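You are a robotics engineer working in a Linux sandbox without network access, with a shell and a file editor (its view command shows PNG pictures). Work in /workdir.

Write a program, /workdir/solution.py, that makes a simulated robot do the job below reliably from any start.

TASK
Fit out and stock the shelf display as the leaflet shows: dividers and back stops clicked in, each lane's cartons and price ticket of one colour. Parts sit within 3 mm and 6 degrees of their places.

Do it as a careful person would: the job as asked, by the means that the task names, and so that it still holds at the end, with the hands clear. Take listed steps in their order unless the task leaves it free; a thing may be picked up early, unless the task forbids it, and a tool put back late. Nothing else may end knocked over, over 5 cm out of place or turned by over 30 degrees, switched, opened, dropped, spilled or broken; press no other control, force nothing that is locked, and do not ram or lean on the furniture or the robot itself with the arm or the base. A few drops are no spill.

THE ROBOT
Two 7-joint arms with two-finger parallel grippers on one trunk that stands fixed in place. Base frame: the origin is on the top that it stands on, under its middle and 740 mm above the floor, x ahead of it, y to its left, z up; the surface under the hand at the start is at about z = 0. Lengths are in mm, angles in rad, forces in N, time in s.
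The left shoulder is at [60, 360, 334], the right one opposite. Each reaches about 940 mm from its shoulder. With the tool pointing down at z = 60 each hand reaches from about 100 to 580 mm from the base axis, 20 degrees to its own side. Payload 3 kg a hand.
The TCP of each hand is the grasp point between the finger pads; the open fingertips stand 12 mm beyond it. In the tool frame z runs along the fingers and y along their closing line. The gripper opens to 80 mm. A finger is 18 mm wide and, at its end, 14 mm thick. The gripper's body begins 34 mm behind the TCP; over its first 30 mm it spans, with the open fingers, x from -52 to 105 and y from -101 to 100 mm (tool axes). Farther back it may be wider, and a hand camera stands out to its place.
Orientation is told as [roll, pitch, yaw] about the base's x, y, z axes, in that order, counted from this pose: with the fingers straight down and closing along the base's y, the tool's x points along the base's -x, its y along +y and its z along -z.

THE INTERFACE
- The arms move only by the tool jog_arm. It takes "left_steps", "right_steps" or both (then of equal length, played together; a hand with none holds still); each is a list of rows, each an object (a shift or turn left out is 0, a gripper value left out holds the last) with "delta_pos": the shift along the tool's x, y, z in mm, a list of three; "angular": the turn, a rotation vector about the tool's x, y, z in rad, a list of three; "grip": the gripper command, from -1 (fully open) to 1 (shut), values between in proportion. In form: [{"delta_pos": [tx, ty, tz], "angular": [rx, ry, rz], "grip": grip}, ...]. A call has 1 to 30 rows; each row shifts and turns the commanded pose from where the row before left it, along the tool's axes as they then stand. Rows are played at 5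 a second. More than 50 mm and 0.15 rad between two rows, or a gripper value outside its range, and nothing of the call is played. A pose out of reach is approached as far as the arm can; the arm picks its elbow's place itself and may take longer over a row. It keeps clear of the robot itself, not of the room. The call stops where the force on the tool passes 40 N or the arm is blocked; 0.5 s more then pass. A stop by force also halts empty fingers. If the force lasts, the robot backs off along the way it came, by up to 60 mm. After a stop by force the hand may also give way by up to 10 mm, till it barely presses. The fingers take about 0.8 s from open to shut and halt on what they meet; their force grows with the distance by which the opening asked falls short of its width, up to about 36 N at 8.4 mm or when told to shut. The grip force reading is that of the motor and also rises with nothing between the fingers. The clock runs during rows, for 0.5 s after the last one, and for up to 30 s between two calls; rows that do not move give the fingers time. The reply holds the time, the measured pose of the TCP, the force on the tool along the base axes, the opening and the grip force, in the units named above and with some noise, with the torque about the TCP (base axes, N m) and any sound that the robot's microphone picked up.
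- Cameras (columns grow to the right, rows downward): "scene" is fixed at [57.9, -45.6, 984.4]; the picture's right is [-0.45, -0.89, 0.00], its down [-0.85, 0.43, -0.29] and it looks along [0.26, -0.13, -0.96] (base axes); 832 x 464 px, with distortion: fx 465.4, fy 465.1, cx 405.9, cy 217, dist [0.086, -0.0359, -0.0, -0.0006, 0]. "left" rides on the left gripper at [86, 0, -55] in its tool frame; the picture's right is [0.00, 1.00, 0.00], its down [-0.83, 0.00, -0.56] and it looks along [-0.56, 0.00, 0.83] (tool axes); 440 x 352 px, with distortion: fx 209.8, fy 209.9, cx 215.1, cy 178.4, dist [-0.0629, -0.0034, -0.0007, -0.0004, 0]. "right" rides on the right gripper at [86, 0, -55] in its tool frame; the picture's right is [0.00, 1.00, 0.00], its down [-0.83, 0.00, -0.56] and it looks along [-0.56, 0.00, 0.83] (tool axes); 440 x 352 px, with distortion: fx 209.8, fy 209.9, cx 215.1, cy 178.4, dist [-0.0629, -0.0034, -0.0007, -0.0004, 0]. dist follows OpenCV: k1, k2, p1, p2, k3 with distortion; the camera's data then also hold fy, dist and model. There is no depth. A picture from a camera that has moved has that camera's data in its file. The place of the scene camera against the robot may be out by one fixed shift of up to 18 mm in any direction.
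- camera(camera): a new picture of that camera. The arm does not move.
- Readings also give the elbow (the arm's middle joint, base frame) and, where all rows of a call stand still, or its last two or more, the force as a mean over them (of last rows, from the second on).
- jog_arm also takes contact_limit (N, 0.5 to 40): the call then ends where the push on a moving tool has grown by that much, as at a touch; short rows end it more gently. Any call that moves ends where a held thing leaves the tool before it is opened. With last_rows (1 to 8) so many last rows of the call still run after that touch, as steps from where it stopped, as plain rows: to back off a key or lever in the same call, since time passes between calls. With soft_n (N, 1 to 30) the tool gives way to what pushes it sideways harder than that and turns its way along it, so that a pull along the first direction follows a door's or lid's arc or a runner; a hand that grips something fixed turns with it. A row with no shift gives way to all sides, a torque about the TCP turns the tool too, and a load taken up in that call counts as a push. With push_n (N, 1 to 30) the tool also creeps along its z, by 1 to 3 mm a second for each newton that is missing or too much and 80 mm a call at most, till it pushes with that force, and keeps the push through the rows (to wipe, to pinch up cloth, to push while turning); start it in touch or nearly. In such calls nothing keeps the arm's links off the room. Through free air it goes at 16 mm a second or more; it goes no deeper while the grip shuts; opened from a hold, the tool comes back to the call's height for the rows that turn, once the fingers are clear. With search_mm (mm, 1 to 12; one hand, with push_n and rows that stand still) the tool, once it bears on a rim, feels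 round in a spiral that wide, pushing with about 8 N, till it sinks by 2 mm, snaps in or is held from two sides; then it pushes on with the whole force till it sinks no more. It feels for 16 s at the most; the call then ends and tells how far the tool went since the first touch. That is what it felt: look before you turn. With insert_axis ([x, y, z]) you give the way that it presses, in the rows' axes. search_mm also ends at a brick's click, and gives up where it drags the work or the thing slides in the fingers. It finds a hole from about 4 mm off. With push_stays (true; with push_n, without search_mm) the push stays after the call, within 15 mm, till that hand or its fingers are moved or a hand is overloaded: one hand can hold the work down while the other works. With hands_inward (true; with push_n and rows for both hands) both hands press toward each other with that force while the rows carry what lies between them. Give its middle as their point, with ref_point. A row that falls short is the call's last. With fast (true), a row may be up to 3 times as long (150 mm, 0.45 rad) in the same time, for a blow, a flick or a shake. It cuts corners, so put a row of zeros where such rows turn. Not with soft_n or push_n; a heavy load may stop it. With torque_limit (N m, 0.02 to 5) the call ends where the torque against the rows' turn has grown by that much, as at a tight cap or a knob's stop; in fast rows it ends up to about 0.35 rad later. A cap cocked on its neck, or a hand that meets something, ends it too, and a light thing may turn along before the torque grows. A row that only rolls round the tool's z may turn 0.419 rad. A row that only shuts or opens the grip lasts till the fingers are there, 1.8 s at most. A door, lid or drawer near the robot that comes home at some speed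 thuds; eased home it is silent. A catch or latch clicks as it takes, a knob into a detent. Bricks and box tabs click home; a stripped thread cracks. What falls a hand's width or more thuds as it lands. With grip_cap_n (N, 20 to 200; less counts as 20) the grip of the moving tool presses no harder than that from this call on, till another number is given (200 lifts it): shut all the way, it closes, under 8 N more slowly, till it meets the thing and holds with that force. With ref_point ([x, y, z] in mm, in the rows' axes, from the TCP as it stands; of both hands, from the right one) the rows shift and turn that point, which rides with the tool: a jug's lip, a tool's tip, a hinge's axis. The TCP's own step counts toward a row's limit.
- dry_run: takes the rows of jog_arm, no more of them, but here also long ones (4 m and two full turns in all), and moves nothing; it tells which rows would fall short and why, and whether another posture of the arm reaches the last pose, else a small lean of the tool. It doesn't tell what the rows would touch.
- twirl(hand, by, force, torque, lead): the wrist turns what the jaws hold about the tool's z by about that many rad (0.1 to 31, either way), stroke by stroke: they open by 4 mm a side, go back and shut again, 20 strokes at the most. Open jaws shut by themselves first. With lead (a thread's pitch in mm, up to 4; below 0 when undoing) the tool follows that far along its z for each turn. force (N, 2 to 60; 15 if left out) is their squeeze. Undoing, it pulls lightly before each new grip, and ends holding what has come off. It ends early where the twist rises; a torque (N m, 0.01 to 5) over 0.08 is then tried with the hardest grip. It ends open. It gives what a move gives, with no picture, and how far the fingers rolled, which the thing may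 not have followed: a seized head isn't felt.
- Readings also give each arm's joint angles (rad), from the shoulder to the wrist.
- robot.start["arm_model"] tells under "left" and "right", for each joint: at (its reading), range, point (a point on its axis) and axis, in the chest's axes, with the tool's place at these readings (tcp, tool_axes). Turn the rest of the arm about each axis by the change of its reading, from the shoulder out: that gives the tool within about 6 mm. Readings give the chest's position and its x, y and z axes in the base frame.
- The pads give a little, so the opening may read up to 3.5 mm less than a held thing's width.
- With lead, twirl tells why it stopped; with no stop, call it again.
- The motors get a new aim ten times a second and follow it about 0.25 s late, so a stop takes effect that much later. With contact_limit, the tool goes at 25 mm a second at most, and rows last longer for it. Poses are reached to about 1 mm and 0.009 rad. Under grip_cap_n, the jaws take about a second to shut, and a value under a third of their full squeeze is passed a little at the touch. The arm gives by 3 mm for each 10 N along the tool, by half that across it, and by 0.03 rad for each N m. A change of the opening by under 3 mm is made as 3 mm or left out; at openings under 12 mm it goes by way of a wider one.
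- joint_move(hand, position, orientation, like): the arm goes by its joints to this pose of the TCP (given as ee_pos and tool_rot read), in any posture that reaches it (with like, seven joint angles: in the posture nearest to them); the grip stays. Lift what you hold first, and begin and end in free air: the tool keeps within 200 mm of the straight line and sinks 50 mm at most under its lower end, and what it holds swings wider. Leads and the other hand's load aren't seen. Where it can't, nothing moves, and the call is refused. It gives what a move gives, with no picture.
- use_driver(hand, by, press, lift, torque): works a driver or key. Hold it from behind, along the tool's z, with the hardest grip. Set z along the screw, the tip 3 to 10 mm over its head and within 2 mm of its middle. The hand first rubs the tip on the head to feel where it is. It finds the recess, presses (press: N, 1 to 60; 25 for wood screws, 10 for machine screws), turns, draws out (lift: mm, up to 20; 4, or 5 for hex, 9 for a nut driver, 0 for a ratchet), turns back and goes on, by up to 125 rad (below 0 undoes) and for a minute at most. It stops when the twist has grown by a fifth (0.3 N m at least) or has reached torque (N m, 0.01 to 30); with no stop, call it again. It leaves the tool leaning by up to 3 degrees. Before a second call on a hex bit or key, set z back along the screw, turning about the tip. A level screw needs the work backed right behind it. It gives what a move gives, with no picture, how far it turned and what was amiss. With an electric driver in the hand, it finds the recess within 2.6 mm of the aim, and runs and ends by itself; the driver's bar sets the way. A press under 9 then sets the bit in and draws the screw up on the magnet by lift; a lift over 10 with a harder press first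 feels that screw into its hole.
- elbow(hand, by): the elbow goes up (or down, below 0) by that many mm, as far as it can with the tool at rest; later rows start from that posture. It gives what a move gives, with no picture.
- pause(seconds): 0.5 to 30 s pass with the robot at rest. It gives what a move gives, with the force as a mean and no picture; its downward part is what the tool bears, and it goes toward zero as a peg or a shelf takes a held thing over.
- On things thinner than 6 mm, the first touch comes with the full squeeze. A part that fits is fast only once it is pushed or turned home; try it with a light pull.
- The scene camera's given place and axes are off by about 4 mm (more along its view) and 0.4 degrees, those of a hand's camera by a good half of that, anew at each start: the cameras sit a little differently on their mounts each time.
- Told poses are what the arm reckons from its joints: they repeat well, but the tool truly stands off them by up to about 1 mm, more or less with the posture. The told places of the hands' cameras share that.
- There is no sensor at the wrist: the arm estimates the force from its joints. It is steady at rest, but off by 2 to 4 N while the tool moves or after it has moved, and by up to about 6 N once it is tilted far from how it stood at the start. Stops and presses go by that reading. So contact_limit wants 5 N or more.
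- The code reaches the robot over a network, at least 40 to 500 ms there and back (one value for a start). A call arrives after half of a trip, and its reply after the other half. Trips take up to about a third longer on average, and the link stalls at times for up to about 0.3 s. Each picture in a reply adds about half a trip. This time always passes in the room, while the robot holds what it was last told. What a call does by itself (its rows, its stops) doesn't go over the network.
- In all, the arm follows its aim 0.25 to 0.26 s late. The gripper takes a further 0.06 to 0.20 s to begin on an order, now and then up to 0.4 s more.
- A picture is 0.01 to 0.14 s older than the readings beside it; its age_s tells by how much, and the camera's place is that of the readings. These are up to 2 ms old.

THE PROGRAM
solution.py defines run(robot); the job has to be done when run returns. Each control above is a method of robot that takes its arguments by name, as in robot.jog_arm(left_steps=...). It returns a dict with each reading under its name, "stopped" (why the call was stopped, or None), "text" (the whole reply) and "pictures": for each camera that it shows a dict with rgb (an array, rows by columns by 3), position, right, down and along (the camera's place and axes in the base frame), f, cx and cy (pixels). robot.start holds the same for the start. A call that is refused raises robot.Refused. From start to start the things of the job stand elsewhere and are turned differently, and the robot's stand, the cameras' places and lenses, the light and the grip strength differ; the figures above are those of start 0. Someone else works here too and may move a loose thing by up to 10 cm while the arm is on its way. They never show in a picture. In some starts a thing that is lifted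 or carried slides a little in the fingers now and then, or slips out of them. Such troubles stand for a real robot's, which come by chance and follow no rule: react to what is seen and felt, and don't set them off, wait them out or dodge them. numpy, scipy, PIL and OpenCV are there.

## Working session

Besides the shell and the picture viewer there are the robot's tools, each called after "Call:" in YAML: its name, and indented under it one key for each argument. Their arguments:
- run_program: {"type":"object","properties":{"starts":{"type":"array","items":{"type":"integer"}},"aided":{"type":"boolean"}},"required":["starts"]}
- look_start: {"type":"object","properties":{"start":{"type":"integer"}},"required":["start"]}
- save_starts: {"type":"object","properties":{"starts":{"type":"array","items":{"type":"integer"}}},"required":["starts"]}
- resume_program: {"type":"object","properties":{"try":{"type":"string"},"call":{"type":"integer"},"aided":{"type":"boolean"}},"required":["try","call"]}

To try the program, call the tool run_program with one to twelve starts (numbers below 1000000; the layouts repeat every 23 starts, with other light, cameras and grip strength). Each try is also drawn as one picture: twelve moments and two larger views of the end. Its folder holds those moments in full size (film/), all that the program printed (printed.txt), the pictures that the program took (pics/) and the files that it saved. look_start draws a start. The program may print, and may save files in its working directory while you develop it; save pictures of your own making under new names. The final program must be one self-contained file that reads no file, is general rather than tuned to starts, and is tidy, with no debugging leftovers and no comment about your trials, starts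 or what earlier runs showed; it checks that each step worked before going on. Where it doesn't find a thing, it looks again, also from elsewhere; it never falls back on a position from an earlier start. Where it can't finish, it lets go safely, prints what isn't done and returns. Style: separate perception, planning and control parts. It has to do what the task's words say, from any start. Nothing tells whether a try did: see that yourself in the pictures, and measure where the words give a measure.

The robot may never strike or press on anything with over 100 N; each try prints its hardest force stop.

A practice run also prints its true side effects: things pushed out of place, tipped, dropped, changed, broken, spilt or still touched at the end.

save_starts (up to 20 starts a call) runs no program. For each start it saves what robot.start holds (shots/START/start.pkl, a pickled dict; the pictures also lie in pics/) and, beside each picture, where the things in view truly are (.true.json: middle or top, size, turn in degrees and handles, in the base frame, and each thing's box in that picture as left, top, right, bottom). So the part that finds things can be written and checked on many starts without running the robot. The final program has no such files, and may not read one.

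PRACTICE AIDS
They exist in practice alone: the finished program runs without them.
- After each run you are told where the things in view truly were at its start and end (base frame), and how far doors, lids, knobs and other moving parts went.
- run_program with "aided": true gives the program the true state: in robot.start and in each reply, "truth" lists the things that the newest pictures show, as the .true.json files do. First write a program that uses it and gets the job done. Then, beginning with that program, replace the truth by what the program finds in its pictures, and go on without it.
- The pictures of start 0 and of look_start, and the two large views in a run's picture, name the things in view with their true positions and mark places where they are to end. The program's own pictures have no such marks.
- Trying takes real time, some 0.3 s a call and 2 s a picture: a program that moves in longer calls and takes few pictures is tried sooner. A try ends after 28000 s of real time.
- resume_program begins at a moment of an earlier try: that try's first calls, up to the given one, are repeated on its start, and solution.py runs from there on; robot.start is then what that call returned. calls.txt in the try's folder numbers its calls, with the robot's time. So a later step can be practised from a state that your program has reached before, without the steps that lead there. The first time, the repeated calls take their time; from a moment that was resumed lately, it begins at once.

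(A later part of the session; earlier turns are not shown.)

```bash
cd /workdir; cat dev/trace.py; cat src/i_arms.py; ls -la runs/028_start3 | head -20; df -h /workdir | tail -1
```

```text
# ---- development tracing (not part of the final program) ----
import pickle as _pk
def _P(T): return np.array([*T[:3,3],np.degrees(yaw_of(T)),np.degrees(np.arccos(min(T[2,2],1)))]).round(1)
def _D(T): return np.array([*T[:3,3],*np.degrees(rotvec_of(T[:3,:3]))]).round(1)
_LOG=open('trace.txt','w'); _J=[None]; _STATES={}
def note(*a):
    r=_J[0].rig.robot if _J[0] else None
    print(f"{r.n:4d} {r.last['t']:6.1f}" if r else '',*a,file=_LOG,flush=True)
_KINDS={k.name:k for k in (DIVIDER,STOP,FENCE,CARTON,TICKET,HEADER)}
_TN={'divider':'divider','back stop':'stop','fence':'fence','carton':'carton','ticket':'ticket','header':'header'}
def _truth(part,where,reach=150):
    T=[t for t in (_J[0].rig.robot.truth or []) if _TN.get(part.kind.name,'base') in t['name']]
    m=apply(where,part.kind.middle)
    if not T: return ''
    t=min(T,key=lambda t:np.linalg.norm(np.array(t['centre'])-m)); d=np.array(t['centre'])-m
    if np.linalg.norm(d)>reach: return ''
    dy=(t['yaw']-np.degrees(yaw_of(where))+90)%180-90
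    return f"| true {d.round(1)} dyaw {dy:.0f} tilt {t.get('tilt')}/{np.degrees(np.arccos(min(where[2,2],1))):.0f}"
def _wrap(cls,name,after=None,before=None):
    f=getattr(cls,name)
    def g(self,*a,**k):
        m=before(self,*a,**k) if before else None
        r=f(self,*a,**k)
        if after: after(self,m,r,*a,**k)
        return r
    setattr(cls,name,g)
def _acc(a): return f"{a.hand} c{a.cost:.1f} w{a.grasp.width:.0f} o{a.opening:.1f} tip{apply(a.grasp.tool,(0,0,12)).round(0)} lean{np.degrees(np.arccos(min(1,-a.tools[-1][2,2]))):.0f} n{len(a.tools)} h{a.height:.0f} q{a.joints[0].round(1)}"
def _state():
    j=_J[0]; d=dict(j.place.__dict__)
    for key in('parts','lost'): d[key]=[(p.kind.name,p.colour,p.pose,SEATS.index(p.seat) if p.seat else None) for p in d[key]]
    for key in('boards','homes'): d[key]={b.name:T for b,T in d[key].items()}
    _STATES[j.rig.robot.n]=dict(place=d,mount=j.rig.mount); _pk.dump(_STATES,open('states.pkl','wb'))
def _carry(self,c,*a):
    _state(); TAG[0]=c.source.part.name
    note(f"CARRY {c.source.part.name} {_P(c.source.where)} -> {_P(c.target.where)} {'seat' if c.target.seat else 'rest'} {'HANDOVER' if c.handover else ''} cost {c.cost:.1f}\n      take {_acc(c.take)}\n      leave {_acc(c.leave)}")
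_wrap(Handler,'carry',before=_carry); _wrap(Handler,'drag',before=_carry)
_wrap(Job,'__init__',after=lambda s,m,r,*a:_J.__setitem__(0,s))
_wrap(Job,'look_again',before=lambda s,p:(_state(),note('LOOK AGAIN',p.round(),[q.name for q in s.place.lost])))
_wrap(Job,"search",before=lambda s,p:(_state(),note("SEARCH",[q.name for q in s.place.lost])))
_wrap(Watch,"update",before=lambda s,v,p:(_state(),note("  UPDATE",len(v),p.round())))
_wrap(Job,'survey',after=lambda s,m,r:note('SURVEYED',s.place.lanes,len(s.place.parts),_P(s.place.base)))
_wrap(Watch,'locate',before=lambda s,p,*a,**k:p.pose,after=lambda s,m,r,p,v,doubt,*a,**k:(doubt!=4.0 or r.is_gone()) and note(f"  locate{doubt:.0f}{'F' if k.get('free') else ''} {p.name} {_P(m)[:2]} {_D(inverse(m)@r.pose)} m{r.match:.2f} n{r.seen} t{r.tint:.1f} v{len(v)}",_truth(p,r.pose)))
_wrap(Watch,'_find_board',after=lambda s,m,r,b,*a:note('  FIND',b.name,None if r is None else _P(r),_LAST[0]))
_wrap(Watch,'locate_board',before=lambda s,b,*a:s.place.boards[b],after=lambda s,m,r,b,*a:note('  '+b.name,None if r is None else _D(inverse(m)@r),_LAST[0]))
_wrap(Watch,'locate_held',after=lambda s,m,r,p,h,v,*a:note('  held',_D(r@inverse(h)),_LAST[1:],_truth(p,v.tool@r)))
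_wrap(Watch,'locate_offered',after=lambda s,m,r,p,w,*a:note('  offered',_D(inverse(w)@r),_LAST[0],_truth(p,r)))
_wrap(Watch,'update',before=lambda s,*a:{p:(p.pose,p.seat,p in s.place.lost) for p in s.place.parts+s.place.lost},after=lambda s,m,r,*a:[note('  CHANGED',p.name,_P(p.pose),'lost' if p in s.place.lost else 'unseated' if o[1] and not p.seat else '',_truth(p,p.pose)) for p,o in m.items() if (p in s.place.lost)!=o[2] or p.seat is not o[1] or differ(p.kind,p.pose,o[0],3,.1)])
_wrap(Watch,'surprises',after=lambda s,m,r,*a:r and note('  SURPRISE',np.round(r).tolist()))
_wrap(Handler,'leave',before=lambda s,st,a:s.arms.hold.tries and note('  RELEAVE',_P(st.where),_acc(a)))
_wrap(Setback,'__init__',after=lambda s,m,r,*a:(note('SETBACK',a[0]),_SB.append(a[0])))
_fit=fit; _LAST=['','']
def fit(*a,**k):
    r=_fit(*a,**k); _LAST[:]=[f'm{r.match:.2f} n{r.seen}',*_LAST[1:][-3:],round(float(r.match),2)]; return r
_GOAL=[None]
_wrap(Handler,'_insert',before=lambda s,t,st:_GOAL.__setitem__(0,(t[-1],st)),after=lambda s,m,r,*a:_GOAL.__setitem__(0,None))
def _jog(s,m,r,h,*a,**k):
    st=(s.reply['stopped'] or '').replace('stopped in ','').replace('the force on the tool changed by as much as was asked; the commanded pose now lies on the row\'s line, as far along as the tool got','touch')
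    extra=[x for x in s.reply['text'].split('chest axes')[-1].split('\n')[1:] if x.startswith('heard')]
    if _GOAL[0]:
        g,station=_GOAL[0]; e=station.where[:3,:3].T@(s.tool(h)[:3,3]-g[:3,3])
        if e[2]<station.rim+3 or st: note('   ins',e.round(1),s.force(h),{x:y for x,y in k.items() if x in('push_n','search_mm')} or '',st,extra or '')
    elif st or extra: note('   jog',s.tool(h)[:3,3],s.force(h),st,extra or '')
_wrap(Rig,'jog',after=_jog)
_wrap(Rig,'set_fingers',after=lambda s,m,r,h,o,**k:(o==0 or s.reply['stopped']) and note('  shut',s.opening(h),s.reply[h+'_gripper_force'],s.force(h),s.reply['stopped'] or ''))
_print=print
def print(*a,**k):
    if 'file' in k: return _print(*a,**k)
    if str(a[0]).startswith('Not done'): _LEFT.append(a[0])
    if not isinstance(a[0],Setback): note('PRINT',*a)
_LEFT=[]; _SB=[]
class _Cap(Exception): pass
def _att(s,*a):
    if len(_SB)>_CAP[0]: raise _Cap()
_CAP=[14]
_wrap(Job,'attempt',before=_att)
def restore(job,state):
    d=dict(state['place'])
    for key in('parts','lost'): d[key]=[Part(_KINDS[k],c,T,None if s is None else SEATS[s]) for k,c,T,s in d[key]]
    for key in('boards','homes'): d[key]={b:d[key][b.name] for b in (BASE,RACK,TRAY)}
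    job.place.__dict__.update(d); job.rig.mount=state['mount']


# =============================================================================
# CONTROL: moving through free space and looking round
# =============================================================================

SURVEY_HEIGHT = 410.0
LONGEST_HOP = 520.0


class NoWay(Setback):
    pass


class Arms:
    """Moves one arm at a time round what is known of the workplace."""

    def __init__(self, rig, place):
        self.rig, self.place = rig, place
        self.hold = self.felt_at = None
        self.rng = np.random.default_rng(0)

    def load(self):
        """The boxes of the part that a hand holds."""
        return self.hold.boxes().at(self.rig.tool(self.hold.hand)) if self.hold else Boxes()

    def is_gripping(self, hand, grasp):
        return max(grasp.width - 4.0, 1.0) < self.rig.opening(hand) < grasp.span + 2.5

    def take_hold(self, hold):
        self.hold, self.felt_at = hold, self.rig.tool(hold.hand) @ hold.pose

    def check_hold(self):
        """Notes where the held part has got to, or that it has slipped out."""
        hold = self.hold
        if hold and not self.is_gripping(hold.hand, hold.grasp):
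            self.drop_hold("slipped out of the fingers")
        if hold:
            self.take_hold(hold)

    def drop_hold(self, why):
        """The held part counts as lost, halfway along its way since it was last felt."""
        hold, self.hold = self.hold, None
        hold.part.pose = between(self.felt_at, self.rig.tool(hold.hand) @ hold.pose, 0.5)
        self.place.lose(hold.part)
        raise Setback(f"the {hold.part.name} {why}", hold.part.middle())

    def look(self, hand):
        """A picture in which a held part is blanked out."""
        return self.rig.look(hand).without(self.load().grown(1.0))

    def space(self, hand, height=TALLEST_PART, other=None):
        """The room for an arm that is to stay above a height."""
        obstacles, load = self.place.room(height) + self.place.things(fine=False), None
        if self.hold and self.hold.hand == hand:
            load = spheres_round(self.hold.boxes())
        elif other is None:
            obstacles += self.load()
        return Space(hand, obstacles, self.rig.joints(other_hand(hand)) if other is None else other, load)

    def go(self, hand, joints):
        """Goes to a posture, keeping above the parts as far as the way's two ends allow."""
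        space, ends = self.space(hand), np.array([self.rig.joints(hand), joints])
        lowest = (sphere_places(hand, ends, space.load)[..., 2] - space.radius)[:, space.link >= 2].min()
        way = self.space(hand, np.clip(lowest - 15, 0, TALLEST_PART)).way(*ends, self.rng)
        if way is None:
            raise NoWay(f"the {hand} arm finds no free way")
        for goal in way:
            start = self.rig.joints(hand)
            count = int(np.ceil(np.linalg.norm((goal - start) * JOINT_SWEEP) / LONGEST_HOP))
            for k in range(count):
                self._hop(hand, start + (goal - start) * (k + 1) / count)
                self.check_hold()

    def _hop(self, hand, joints, halvings=2):
        """One move by the joints; if that is refused, shorter ones, and in the end rows of the tool."""
        start = self.rig.joints(hand)
        if self.rig.hop(hand, joints):
            return
        if halvings:
            self._hop(hand, (start + joints) / 2, halvings - 1)
            self._hop(hand, joints, halvings - 1)
            return
        self.rig.jog(hand, *[tool_pose(hand, q) for q in np.linspace(start, joints, 5)[1:]], step=15)
        if np.linalg.norm((self.rig.joints(hand) - joints) * JOINT_SWEEP) > 150:
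            raise NoWay(f"the {hand} arm does not reach a posture")

    def rise(self, hand, height):
        """Draws the hand straight up, as far as that is within easy reach."""
        tool, joints = self.rig.aim[hand], self.rig.joints(hand)
        for _ in range(int(np.ceil((height - tool[2, 3]) / 20))):
            joints, reached = follow(hand, joints, shifted(tool, 20 * Z))
            if not reached or limit_margin(joints) < 0.03:
                break
            tool = shifted(tool, 20 * Z)
        if tool is not self.rig.aim[hand]:
            self.rig.jog(hand, tool, step=20)

    def park(self, hand):
        if np.abs(self.rig.joints(hand) - PARKED).max() > 0.15:
            self.rise(hand, TALLEST_PART + 50)
            self.go(hand, PARKED)

    def look_from(self, hands, cameras):
        """A picture from the first of the camera poses that one of the hands can take, or None."""
        spaces = [self.space(hand, other=PARKED) for hand in hands]
        for camera, space in itertools.product(cameras, spaces):
            hand = space.hand
            joints, cost = space.rated_postures([camera @ inverse(self.rig.mount[hand])], margin=15)
            if len(joints) and cost[0] < 4:
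                with contextlib.suppress(NoWay):
                    self.park(other_hand(hand))
                    self.rise(hand, TALLEST_PART + 50)
                    effort = np.linalg.norm((joints - self.rig.joints(hand)) * JOINT_SWEEP, axis=1) / 1000
                    self.go(hand, joints[np.argmin(cost + effort)])
                    return self.look(hand)
        return None

    def look_round(self, point, distance, headings):
        """Pictures of a spot on the bench from several sides."""
        hands, point = nearest_hands(point[1]), np.array([*point[:2], 30.0])
        views = [self.look_from(hands, cameras_round(point, distance, heading)) for heading in headings]
        return [view for view in views if view]

    def sweep(self, columns):
        """Pictures of the bench from high up: along each column from the near side and from the far side."""
        views = []
        for hand in HANDS:
            mine = [y for y in columns if nearest_hands(y)[0] == hand]
            for x, y, heading in [(250, y, 0.0) for y in mine] + [(540, y, np.pi) for y in mine[::-1]]:
                cameras = [camera_pose((x + shift, y, SURVEY_HEIGHT), heading + turn, 0.35)
                           for shift in (0, 50, -50) for turn in (0, 0.4, -0.4)]
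                views.append(self.look_from([hand], cameras))
        return [view for view in views if view]


def nearest_hands(y):
    return HANDS if y > -60 else HANDS[::-1]
total 46624
drwxr-xr-x  4 agent agent     4096 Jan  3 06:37 .
drwxr-xr-x 88 agent agent     4096 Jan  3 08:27 ..
-rw-r--r--  1 agent agent    25326 Jan  1  1970 calls.txt
drwxr-xr-x  2 agent agent     4096 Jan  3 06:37 film
-rw-r--r--  1 agent agent  1242558 Jan  1  1970 film.png
-rw-r--r--  1 agent agent  2044737 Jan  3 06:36 log.pkl
drwxr-xr-x  2 agent agent    20480 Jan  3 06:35 pics
-rw-r--r--  1 agent agent       56 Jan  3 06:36 printed.txt
-rw-r--r--  1 agent agent 43999089 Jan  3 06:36 shots.pkl
-rw-r--r--  1 agent agent   158218 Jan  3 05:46 solution.py
-rw-r--r--  1 agent agent    99721 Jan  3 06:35 states.pkl
-rw-r--r--  1 agent agent   111748 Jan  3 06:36 trace.txt
/dev/vda        252G  3.6G   78G   5% /
```

```bash
cd /workdir; mkdir -p dev/cases; cat > dev/mkcases.py <<'EOF'
exec(open('/workdir/dev/load.py').read())
import re,os
TN={'divider':'divider','back stop':'stop','fence':'fence','carton':'carton','ticket':'ticket','header':'header'}
def make(run):
    R=Run(run); seen=Counter()
    for l in R.trace:
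        m=re.match(r'\s*(\d+)\s+[\d.]+\s+UPDATE (\d+) \[(.*)\]',l)
        if not m: continue
        call,n=int(m[1]),int(m[2]); point=np.array([float(x) for x in m[3].split()])
        calls=R.calls(0,call)[-n:]; W=R.place(call)
        T={}
        for c in calls:
            for t in R.by[c]['truth'] or []: T[t['name']]=t
        odd=[]
        for t in T.values():
            ks=[k for k,v in TN.items() if v in t['name']]
            if not ks: continue
            d=min([np.linalg.norm(p.middle()-t['centre']) for p in W.parts if p.kind.name==ks[0]] or [999])
            if d>6: odd.append((t['name'],np.round(t['centre']).tolist(),t.get('tilt')))
        key=(tuple(sorted(p.name for p in W.lost)),str(sorted((o[0],tuple(np.round(np.array(o[1])/8))) for o in odd)),n>3)
        seen[key]+=1
        if seen[key]>1: continue
        name=f'{run[0]}_{run[1]}_{call}'
        pickle.dump(dict(state=R.st[max(k for k in R.st if k<=call)],shots=[R.by[c] for c in calls],first=R.S[:2],point=point,truth=T),open(f'/workdir/dev/cases/{name}.pkl','wb'))
        print(name,n,point[:2],'lost',[p.name for p in W.lost],'odd',odd)
for a in sys.argv[2:]: make((int(sys.argv[1]),int(a)))
EOF
python3 dev/mkcases.py 28 0 1 2 3 4 5 10 13 14 16 > /tmp/cases.txt; wc /tmp/cases.txt; sed "s/'//g; s/\.0//g; s/  */ /g" /tmp/cases.txt | cut -c1-200 | head -60; du -sh dev/cases
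```

```text
  31  435 2677 /tmp/cases.txt
28_0_344 3 [ 263. -328.] lost [] odd []
28_0_680 2 [ 215. -403.] lost [blue ticket] odd []
28_0_702 10 [ 215. -403.] lost [blue ticket] odd []
28_1_218 3 [ 302. -546.] lost [] odd []
28_2_183 3 [339. -74.] lost [] odd []
28_3_210 3 [ 285. -228.] lost [] odd []
28_3_973 3 [ 289. -215.] lost [orange ticket] odd []
28_3_993 11 [ 289. -215.] lost [orange ticket] odd []
28_4_123 3 [ 310. -130.] lost [] odd []
28_4_890 1 [ 141. -521.] lost [] odd [(price ticket, [139, -519, 24], 38)]
28_5_240 3 [ 295. -434.] lost [] odd []
28_5_987 3 [330. -81.] lost [green ticket] odd [(price ticket, [327, -81, 22], 9)]
28_5_1009 11 [330. -81.] lost [green ticket] odd [(price ticket, [327, -81, 22], 9)]
28_10_173 3 [ 340. -122.] lost [] odd []
28_10_351 3 [ 493. -332.] lost [] odd [(back stop, [500, -332, 32], 46)]
28_10_551 3 [ 493. -332.] lost [] odd [(front fence, [513, -293, 219], 3), (back stop, [500, -332, 32], 46)]
28_13_110 3 [215. 30.] lost [] odd []
28_13_669 3 [ 330. -181.] lost [orange carton] odd [(drain cleaner carton, [254, -104, 47], 0)]
28_13_691 11 [ 330. -181.] lost [orange carton] odd [(drain cleaner carton, [254, -104, 47], 0)]
28_13_796 3 [ 245. -370.] lost [orange carton, blue ticket] odd [(drain cleaner carton, [254, -104, 47], 0)]
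28_13_2309 3 [ 245. -144.] lost [orange carton] odd [(price ticket, [397, 360, 760], 61), (drain cleaner carton, [254, -104, 47], 0)]
28_13_2330 11 [ 245. -144.] lost [orange carton] odd [(price ticket, [397, 360, 760], 61), (drain cleaner carton, [254, -104, 47], 0)]
28_13_2593 3 [ 245. -145.] lost [orange carton] odd [(price ticket, [440, -113, 2], 90), (drain cleaner carton, [254, -104, 47], 0)]
28_14_184 3 [ 331. -296.] lost [] odd []
28_16_664 3 [ 286. -272.] lost [] odd []
28_16_1549 3 [279. -49.] lost [orange carton] odd [(drain cleaner carton, [221, 2, 47], 0)]
28_16_1568 11 [279. -49.] lost [orange carton] odd [(drain cleaner carton, [221, 2, 47], 0)]
28_16_1770 3 [208. -35.] lost [orange carton] odd [(price ticket, [227, 0, 223], 34), (drain cleaner carton, [221, 2, 47], 0)]
28_16_1789 11 [208. -35.] lost [orange carton] odd [(price ticket, [393, 360, 765], 85), (drain cleaner carton, [221, 2, 47], 0)]
28_16_1806 3 [208. -36.] lost [orange carton] odd [(price ticket, [227, -1, 223], 34), (drain cleaner carton, [221, 2, 47], 0)]
28_16_2045 3 [ 399. -127.] lost [orange carton] odd [(price ticket, [403, -128, 2], 90), (drain cleaner carton, [221, 2, 47], 0)]
45M	dev/cases
```

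```bash
cd /workdir; rm dev/cases/*; sed -i 's/W=R.place(call)$/W=R.place(call-1)/; s/if k<=call)\],shots/if k<call)],shots/' dev/mkcases.py; sed -i 's/,n>3)$/,n>3,tuple(np.round(point[:2]\/10)))/' dev/mkcases.py; python3 dev/mkcases.py 28 0 1 2 3 4 5 10 13 14 16 > /tmp/cases.txt; wc /tmp/cases.txt; sed "s/'//g; s/\.0//g; s/  */ /g; s/price //g; s/front //g; s/back //g; s/drain cleaner //g; s/^28_//; s/lost //; s/odd //; s/\[[-0-9. ]*\] //" /tmp/cases.txt | awk '$2<=3' | cut -c1-170 | head -120; du -sh dev/cases
```

```text
  149  1860 11174 /tmp/cases.txt
0_344 3 [fence] []
0_430 3 [] []
0_680 2 [blue ticket] []
0_743 3 [blue ticket, green ticket] [(ticket, [247, -289, 9], 88)]
0_820 3 [] []
0_865 3 [] []
1_218 3 [stop] []
1_496 3 [] []
1_526 3 [fence] []
1_573 3 [fence] []
1_591 3 [] []
1_640 3 [] []
1_660 3 [] []
1_827 3 [green carton] []
1_894 3 [orange carton] []
1_982 2 [] []
1_1278 3 [] []
1_1322 3 [] []
2_183 3 [stop] []
2_217 3 [stop] []
2_248 3 [stop] []
2_325 3 [] []
2_337 3 [] []
2_365 3 [fence] []
2_451 3 [] []
2_477 3 [orange carton] [(carton, [462, -265, 40], 0)]
2_671 3 [green carton] [(cistern block carton, [441, 71, 22], 86)]
2_715 3 [] []
2_728 3 [] []
2_742 3 [] []
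2_756 3 [] []
2_796 3 [orange carton] []
2_1257 3 [] []
2_1266 3 [] []
2_1278 3 [] []
2_1292 3 [] []
2_1537 3 [] []
3_210 3 [stop] []
3_284 3 [stop] []
3_377 3 [fence] []
3_407 3 [fence] []
3_487 3 [] []
3_502 3 [] []
3_805 1 [orange carton] [(carton, [274, -525, 40], 0)]
3_973 3 [orange ticket] []
3_1031 3 [orange ticket] []
3_1048 3 [orange ticket] []
3_1067 3 [orange ticket] []
3_1107 3 [] []
3_1139 3 [] []
3_1154 3 [] []
3_1168 3 [] []
4_123 3 [divider] [(lane divider, [331, -219, 4], 90)]
4_169 3 [] []
4_193 3 [stop] []
4_347 3 [fence] []
4_380 3 [fence] []
4_493 3 [] []
4_890 1 [green ticket] [(ticket, [139, -519, 24], 38)]
4_919 0 [] [(ticket, [139, -519, 24], 38)]
4_965 3 [] [(ticket, [139, -519, 24], 38), (display header, [342, -261, 80], 6)]
4_975 3 [] [(ticket, [139, -519, 24], 38)]
4_1325 0 [] [(ticket, [139, -519, 24], 38), (descaler carton, [296, -362, 50], 6)]
4_1365 3 [] [(ticket, [139, -519, 24], 38)]
5_240 3 [stop] []
5_465 3 [blue carton] []
5_563 3 [orange carton] []
5_589 3 [orange carton] [(carton, [435, -148, 17], 90)]
5_763 3 [green carton] []
5_856 3 [] []
5_987 3 [green ticket] [(ticket, [327, -81, 22], 9)]
5_1103 3 [] []
5_1113 3 [] []
10_173 3 [divider] []
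10_188 3 [] []
10_247 3 [stop] []
10_307 3 [stop] []
10_324 3 [] []
10_351 3 [] [(stop, [500, -332, 32], 46)]
10_551 3 [] [(fence, [513, -293, 219], 3), (stop, [500, -332, 32], 46)]
10_766 3 [] []
10_1004 3 [] []
13_110 3 [divider] []
13_157 3 [] []
13_188 3 [stop] []
13_417 3 [fence] [(fence, [286, -548, 6], 94)]
13_427 3 [] []
13_497 3 [green carton] [(cistern block carton, [468, -128, 40], 0)]
13_669 3 [orange carton] [(carton, [254, -104, 47], 0)]
13_722 3 [orange carton] [(carton, [254, -104, 47], 0)]
13_735 3 [orange carton] [(carton, [254, -104, 47], 0)]
13_763 3 [orange carton] [(carton, [254, -104, 47], 0)]
13_796 3 [orange carton, blue ticket] [(carton, [254, -104, 47], 0)]
13_858 3 [orange carton] [(carton, [254, -104, 47], 0)]
13_1198 3 [orange carton] [(carton, [254, -104, 47], 0)]
13_1305 3 [orange carton] [(carton, [254, -104, 47], 0)]
13_1591 0 [orange carton] [(carton, [254, -104, 47], 0)]
13_1604 3 [orange carton] [(carton, [254, -104, 47], 0)]
13_2099 3 [orange carton] [(carton, [254, -104, 47], 0)]
13_2145 3 [orange carton] [(carton, [254, -104, 47], 0)]
13_2155 2 [orange carton] [(carton, [254, -104, 47], 0)]
13_2171 3 [orange carton] [(carton, [254, -104, 47], 0)]
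13_2309 3 [orange carton] [(ticket, [397, 360, 760], 61), (carton, [254, -104, 47], 0)]
13_2593 3 [orange carton] [(ticket, [440, -113, 2], 90), (carton, [254, -104, 47], 0)]
14_184 3 [stop] []
14_402 3 [blue carton] [(descaler carton, [506, -306, 40], 0)]
14_471 3 [green carton] []
14_504 3 [green carton] [(cistern block carton, [490, -218, 40], 0)]
14_687 3 [orange carton] [(carton, [514, -375, 40], 0)]
14_787 3 [green ticket] [(ticket, [220, -218, 23], 0)]
14_883 3 [] []
16_664 3 [stop] []
16_789 3 [green carton] [(cistern block carton, [404, -159, 40], 0)]
16_849 3 [stop] []
16_955 3 [] [(fence, [223, -386, 27], 14), (ticket, [189, -232, 23], 14)]
16_995 3 [fence] []
16_1026 3 [blue carton] []
16_1053 3 [fence] [(fence, [310, -269, 10], 90)]
16_1337 3 [] []
16_1549 3 [orange carton] [(carton, [221, 2, 47], 0)]
341M	dev/cases
```

```bash
cd /workdir; rm dev/cases/*; python3 - <<'EOF'
s=open('/workdir/dev/mkcases.py').read()
s=s.replace("T[t['name']]=t","T[t['name'],tuple(np.round(np.array(t['centre'])/2))]=t")
s=s.replace("if d>6:","if d>6 and t['centre'][2]<130:")
open('/workdir/dev/mkcases.py','w').write(s)
EOF
python3 dev/mkcases.py 28 0 1 2 3 4 5 10 13 14 16 > /tmp/cases.txt; wc /tmp/cases.txt; sed "s/'//g; s/\.0//g; s/  */ /g; s/price //g; s/front //g; s/back //g; s/drain cleaner //g; s/cistern block //g; s/descaler //g; s/^28_//; s/lost //; s/odd //; s/\[[-0-9. ]*\] //; s/[],[]//g" /tmp/cases.txt | awk '$2<=3' | grep "(" | awk '{k=$0; sub(/^[^ ]+ [0-9]+ /,"",k); if (k!=p) print; p=k}' | cut -c1-170 | head -120; du -sh dev/cases; python3 -c "
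import pickle; d=pickle.load(open('/workdir/dev/cases/28_0_344.pkl','rb')); print(list(d['truth'].values())[:2])"
```

```text
  149  3086 20355 /tmp/cases.txt
0_344 3 fence (fence 262 -327 27 0)
0_430 3  (fence 262 -327 27 0)
0_680 2 blue ticket (fence 262 -327 27 0) (ticket 215 -403 23 0)
0_743 3 blue ticket green ticket (fence 262 -327 27 0) (ticket 215 -403 23 0) (ticket 247 -289 9 88)
0_820 3  (fence 262 -327 27 0)
1_526 3 fence (fence 242 -364 27 1)
1_573 3 fence (fence 242 -363 27 0) (fence 226 -438 27 0)
1_591 3  (fence 242 -363 27 0) (fence 226 -438 27 0)
1_827 3 green carton (fence 242 -363 27 0) (fence 226 -438 27 0) (carton 406 -401 40 0)
1_894 3 orange carton (fence 242 -363 27 0) (fence 226 -438 27 0) (carton 386 -339 25 90)
1_982 2  (fence 242 -363 27 0) (fence 226 -438 27 0)
1_1278 3  (fence 238 -363 27 14) (fence 227 -438 27 1)
2_365 3 fence (fence 257 -311 27 0)
2_451 3  (fence 257 -311 27 0)
2_477 3 orange carton (fence 257 -311 27 0) (carton 462 -265 40 0)
2_671 3 green carton (fence 257 -311 27 0) (carton 441 71 22 86)
2_715 3  (fence 257 -311 27 0)
2_796 3 orange carton (fence 257 -311 27 0) (carton 460 -21 25 90)
2_1257 3  (fence 257 -311 27 0)
3_377 3 fence (fence 445 86 2 90)
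3_407 3 fence (fence 353 -184 8 112)
3_487 3  (fence 353 -184 8 112)
3_805 1 orange carton (carton 274 -525 40 0)
3_973 3 orange ticket (ticket 283 -133 22 9)
4_123 3 divider (lane divider 331 -219 4 90)
4_347 3 fence (fence 436 -392 26 1)
4_380 3 fence (fence 180 -516 14 103) (fence 436 -392 26 1)
4_493 3  (fence 436 -392 26 0)
4_890 1 green ticket (fence 436 -393 26 0) (ticket 139 -519 24 38)
4_919 0  (fence 193 -533 27 0) (ticket 129 -595 23 0) (carton 403 -752 40 0) (carton 538 -618 40 0) (fence 176 -606 27 0) (carton 407 -516 40 0) (carton 346 -673 40 0) (t
4_965 3  (fence 436 -393 26 0) (ticket 139 -519 24 38) (display header 342 -261 80 6)
4_975 3  (fence 436 -393 26 0) (ticket 139 -519 24 38)
4_1325 0  (fence 193 -533 27 0) (ticket 129 -595 23 0) (carton 403 -752 40 0) (carton 538 -618 40 0) (fence 176 -606 27 0) (ticket 113 -669 23 0) (carton 407 -516 40 0) (
4_1365 3  (fence 436 -393 26 0) (ticket 139 -519 24 38)
5_465 3 blue carton (carton 338 -583 17 90)
5_563 3 orange carton (carton 351 5 17 90)
5_589 3 orange carton (carton 435 -148 17 90)
5_763 3 green carton (carton 430 -301 40 0)
5_856 3  (carton 384 -240 17 90)
5_987 3 green ticket (ticket 327 -81 22 9)
10_188 3  (lane divider 380 -161 58 63)
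10_307 3 stop (lane divider 332 -134 22 38)
10_324 3  (lane divider 332 -134 22 38)
10_351 3  (lane divider 332 -134 22 38) (stop 500 -332 32 46)
10_766 3  (lane divider 332 -134 22 38)
13_417 3 fence (fence 286 -548 6 94)
13_497 3 green carton (carton 468 -128 40 0)
13_669 3 orange carton (carton 254 -104 47 0)
13_735 3 orange carton (fence 193 -68 26 0) (carton 254 -104 47 0)
13_796 3 orange carton blue ticket (fence 193 -68 26 0) (ticket 278 -325 23 0) (carton 254 -104 47 0)
13_858 3 orange carton (fence 193 -68 26 0) (carton 254 -104 47 0)
13_1198 3 orange carton (fence 193 -68 26 0) (ticket 440 -12 2 90) (carton 254 -104 47 0)
13_1292 3 orange carton (fence 193 -68 26 0) (carton 254 -104 47 0)
13_1591 0 orange carton (fence 254 -340 27 0) (ticket 210 -418 23 0) (carton 313 -586 40 0) (carton 593 -335 40 0) (fence 258 -415 27 0) (carton 459 -229 40 0) (carton 43
13_1604 3 orange carton (fence 193 -68 26 0) (carton 254 -104 47 0)
13_2099 3 orange carton (fence 193 -68 26 0) (ticket 433 -198 2 90) (carton 254 -104 47 0)
13_2145 3 orange carton (fence 193 -68 26 0) (carton 254 -104 47 0)
13_2593 3 orange carton (fence 193 -68 26 0) (carton 254 -104 47 0) (ticket 440 -113 2 90)
14_402 3 blue carton (carton 506 -306 40 0)
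14_471 3 green carton (carton 412 -278 40 0)
14_504 3 green carton (carton 490 -218 40 0)
14_687 3 orange carton (carton 514 -375 40 0)
14_787 3 green ticket (ticket 220 -218 23 0)
16_789 3 green carton (carton 404 -159 40 0)
16_955 3  (ticket 185 -307 23 0) (fence 229 -311 27 14) (fence 223 -386 27 14) (ticket 189 -232 23 14)
16_995 3 fence (fence 259 -327 10 90)
16_1026 3 blue carton (carton 416 -188 40 0)
16_1053 3 fence (fence 310 -269 10 90)
16_1549 3 orange carton (carton 221 2 47 0)
16_2045 3 orange carton (carton 221 2 47 0) (ticket 403 -128 2 90)
16_2156 3 orange carton (carton 221 2 47 0)
16_2248 3 orange carton (fence 399 5 2 90) (carton 221 2 47 0)
16_2364 3 orange carton (carton 221 2 47 0)
337M	dev/cases
[{'name': 'display base', 'centre': [255.0, -172.0, 14.0], 'size': [226.0, 196.0, 27.0], 'yaw': -176.0, 'tilt': 0, 'foot_top_z': [0.0, 27.0]}, {'name': 'front fence', 'centre': [262.0, -327.0, 27.0], 'size': [44.0, 3.0, 38.0], 'yaw': -90.0, 'tilt': 0, 'foot_top_z': [8.0, 46.0]}]
```

```bash
cd /workdir; cat >> dev/load.py <<'EOF'
TN={'divider':'divider','back stop':'stop','fence':'fence','carton':'carton','ticket':'ticket','header':'header'}
def case(name):
    d=pickle.load(open(f'/workdir/dev/cases/{name}.pkl','rb'))
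    a=[dict(x,rgb=cv2.imdecode(x['rgb'],1)) for x in d['first']]
    rig=rigof({**a[0]['read'],'pictures':{'left':a[0],'right':a[1]}}); rig.mount=d['state']['mount']; V=[]
    for x in d['shots']:
        rig.reply=x['read']; v=rig.view(x['cam'],dict(x,rgb=cv2.imdecode(x['rgb'],1))); v.call=x['call']; V.append(v)
    W=placeof(d['state']); odd=[]
    for t in d['truth'].values():
        ks=[k for k,v in TN.items() if v in t['name']]
        if ks and t['centre'][2]<130 and min([np.linalg.norm(p.middle()-t['centre']) for p in W.parts if p.kind.name==ks[0]] or [999])>6: odd.append((KINDS[ks[0]],np.array(t['centre']),t['tilt'],t['yaw']))
    return W,V,d['point'],odd,list(d['truth'].values())
def cropat(v,pt,r=45,sc=3,trs=(),text=None):
    c=np.clip(v.pixels(np.array(pt,float)),r,np.array(v.rgb.shape[1::-1])-r).astype(int)
    return draw(v,trs,sc=sc,crop=(c[0]-r,c[0]+r,c[1]-r,c[1]+r),text=text)
EOF
cat > /tmp/a.py <<'EOF'
exec(open('/workdir/dev/load.py').read())
ims=[]
for n,k in [('0_344',0),('3_407',0),('10_188',0),('4_380',0),('13_417',0),('16_995',0),('0_743',2),('4_347',0)]:
    W,V,p,odd,T=case('28_'+n)
    for v in V[:3]: ims.append(cropat(v,odd[k][1],r=50,sc=2.5,text=n))
save(ims,6)
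EOF
python3 /tmp/a.py
```

```text
(no output)
```

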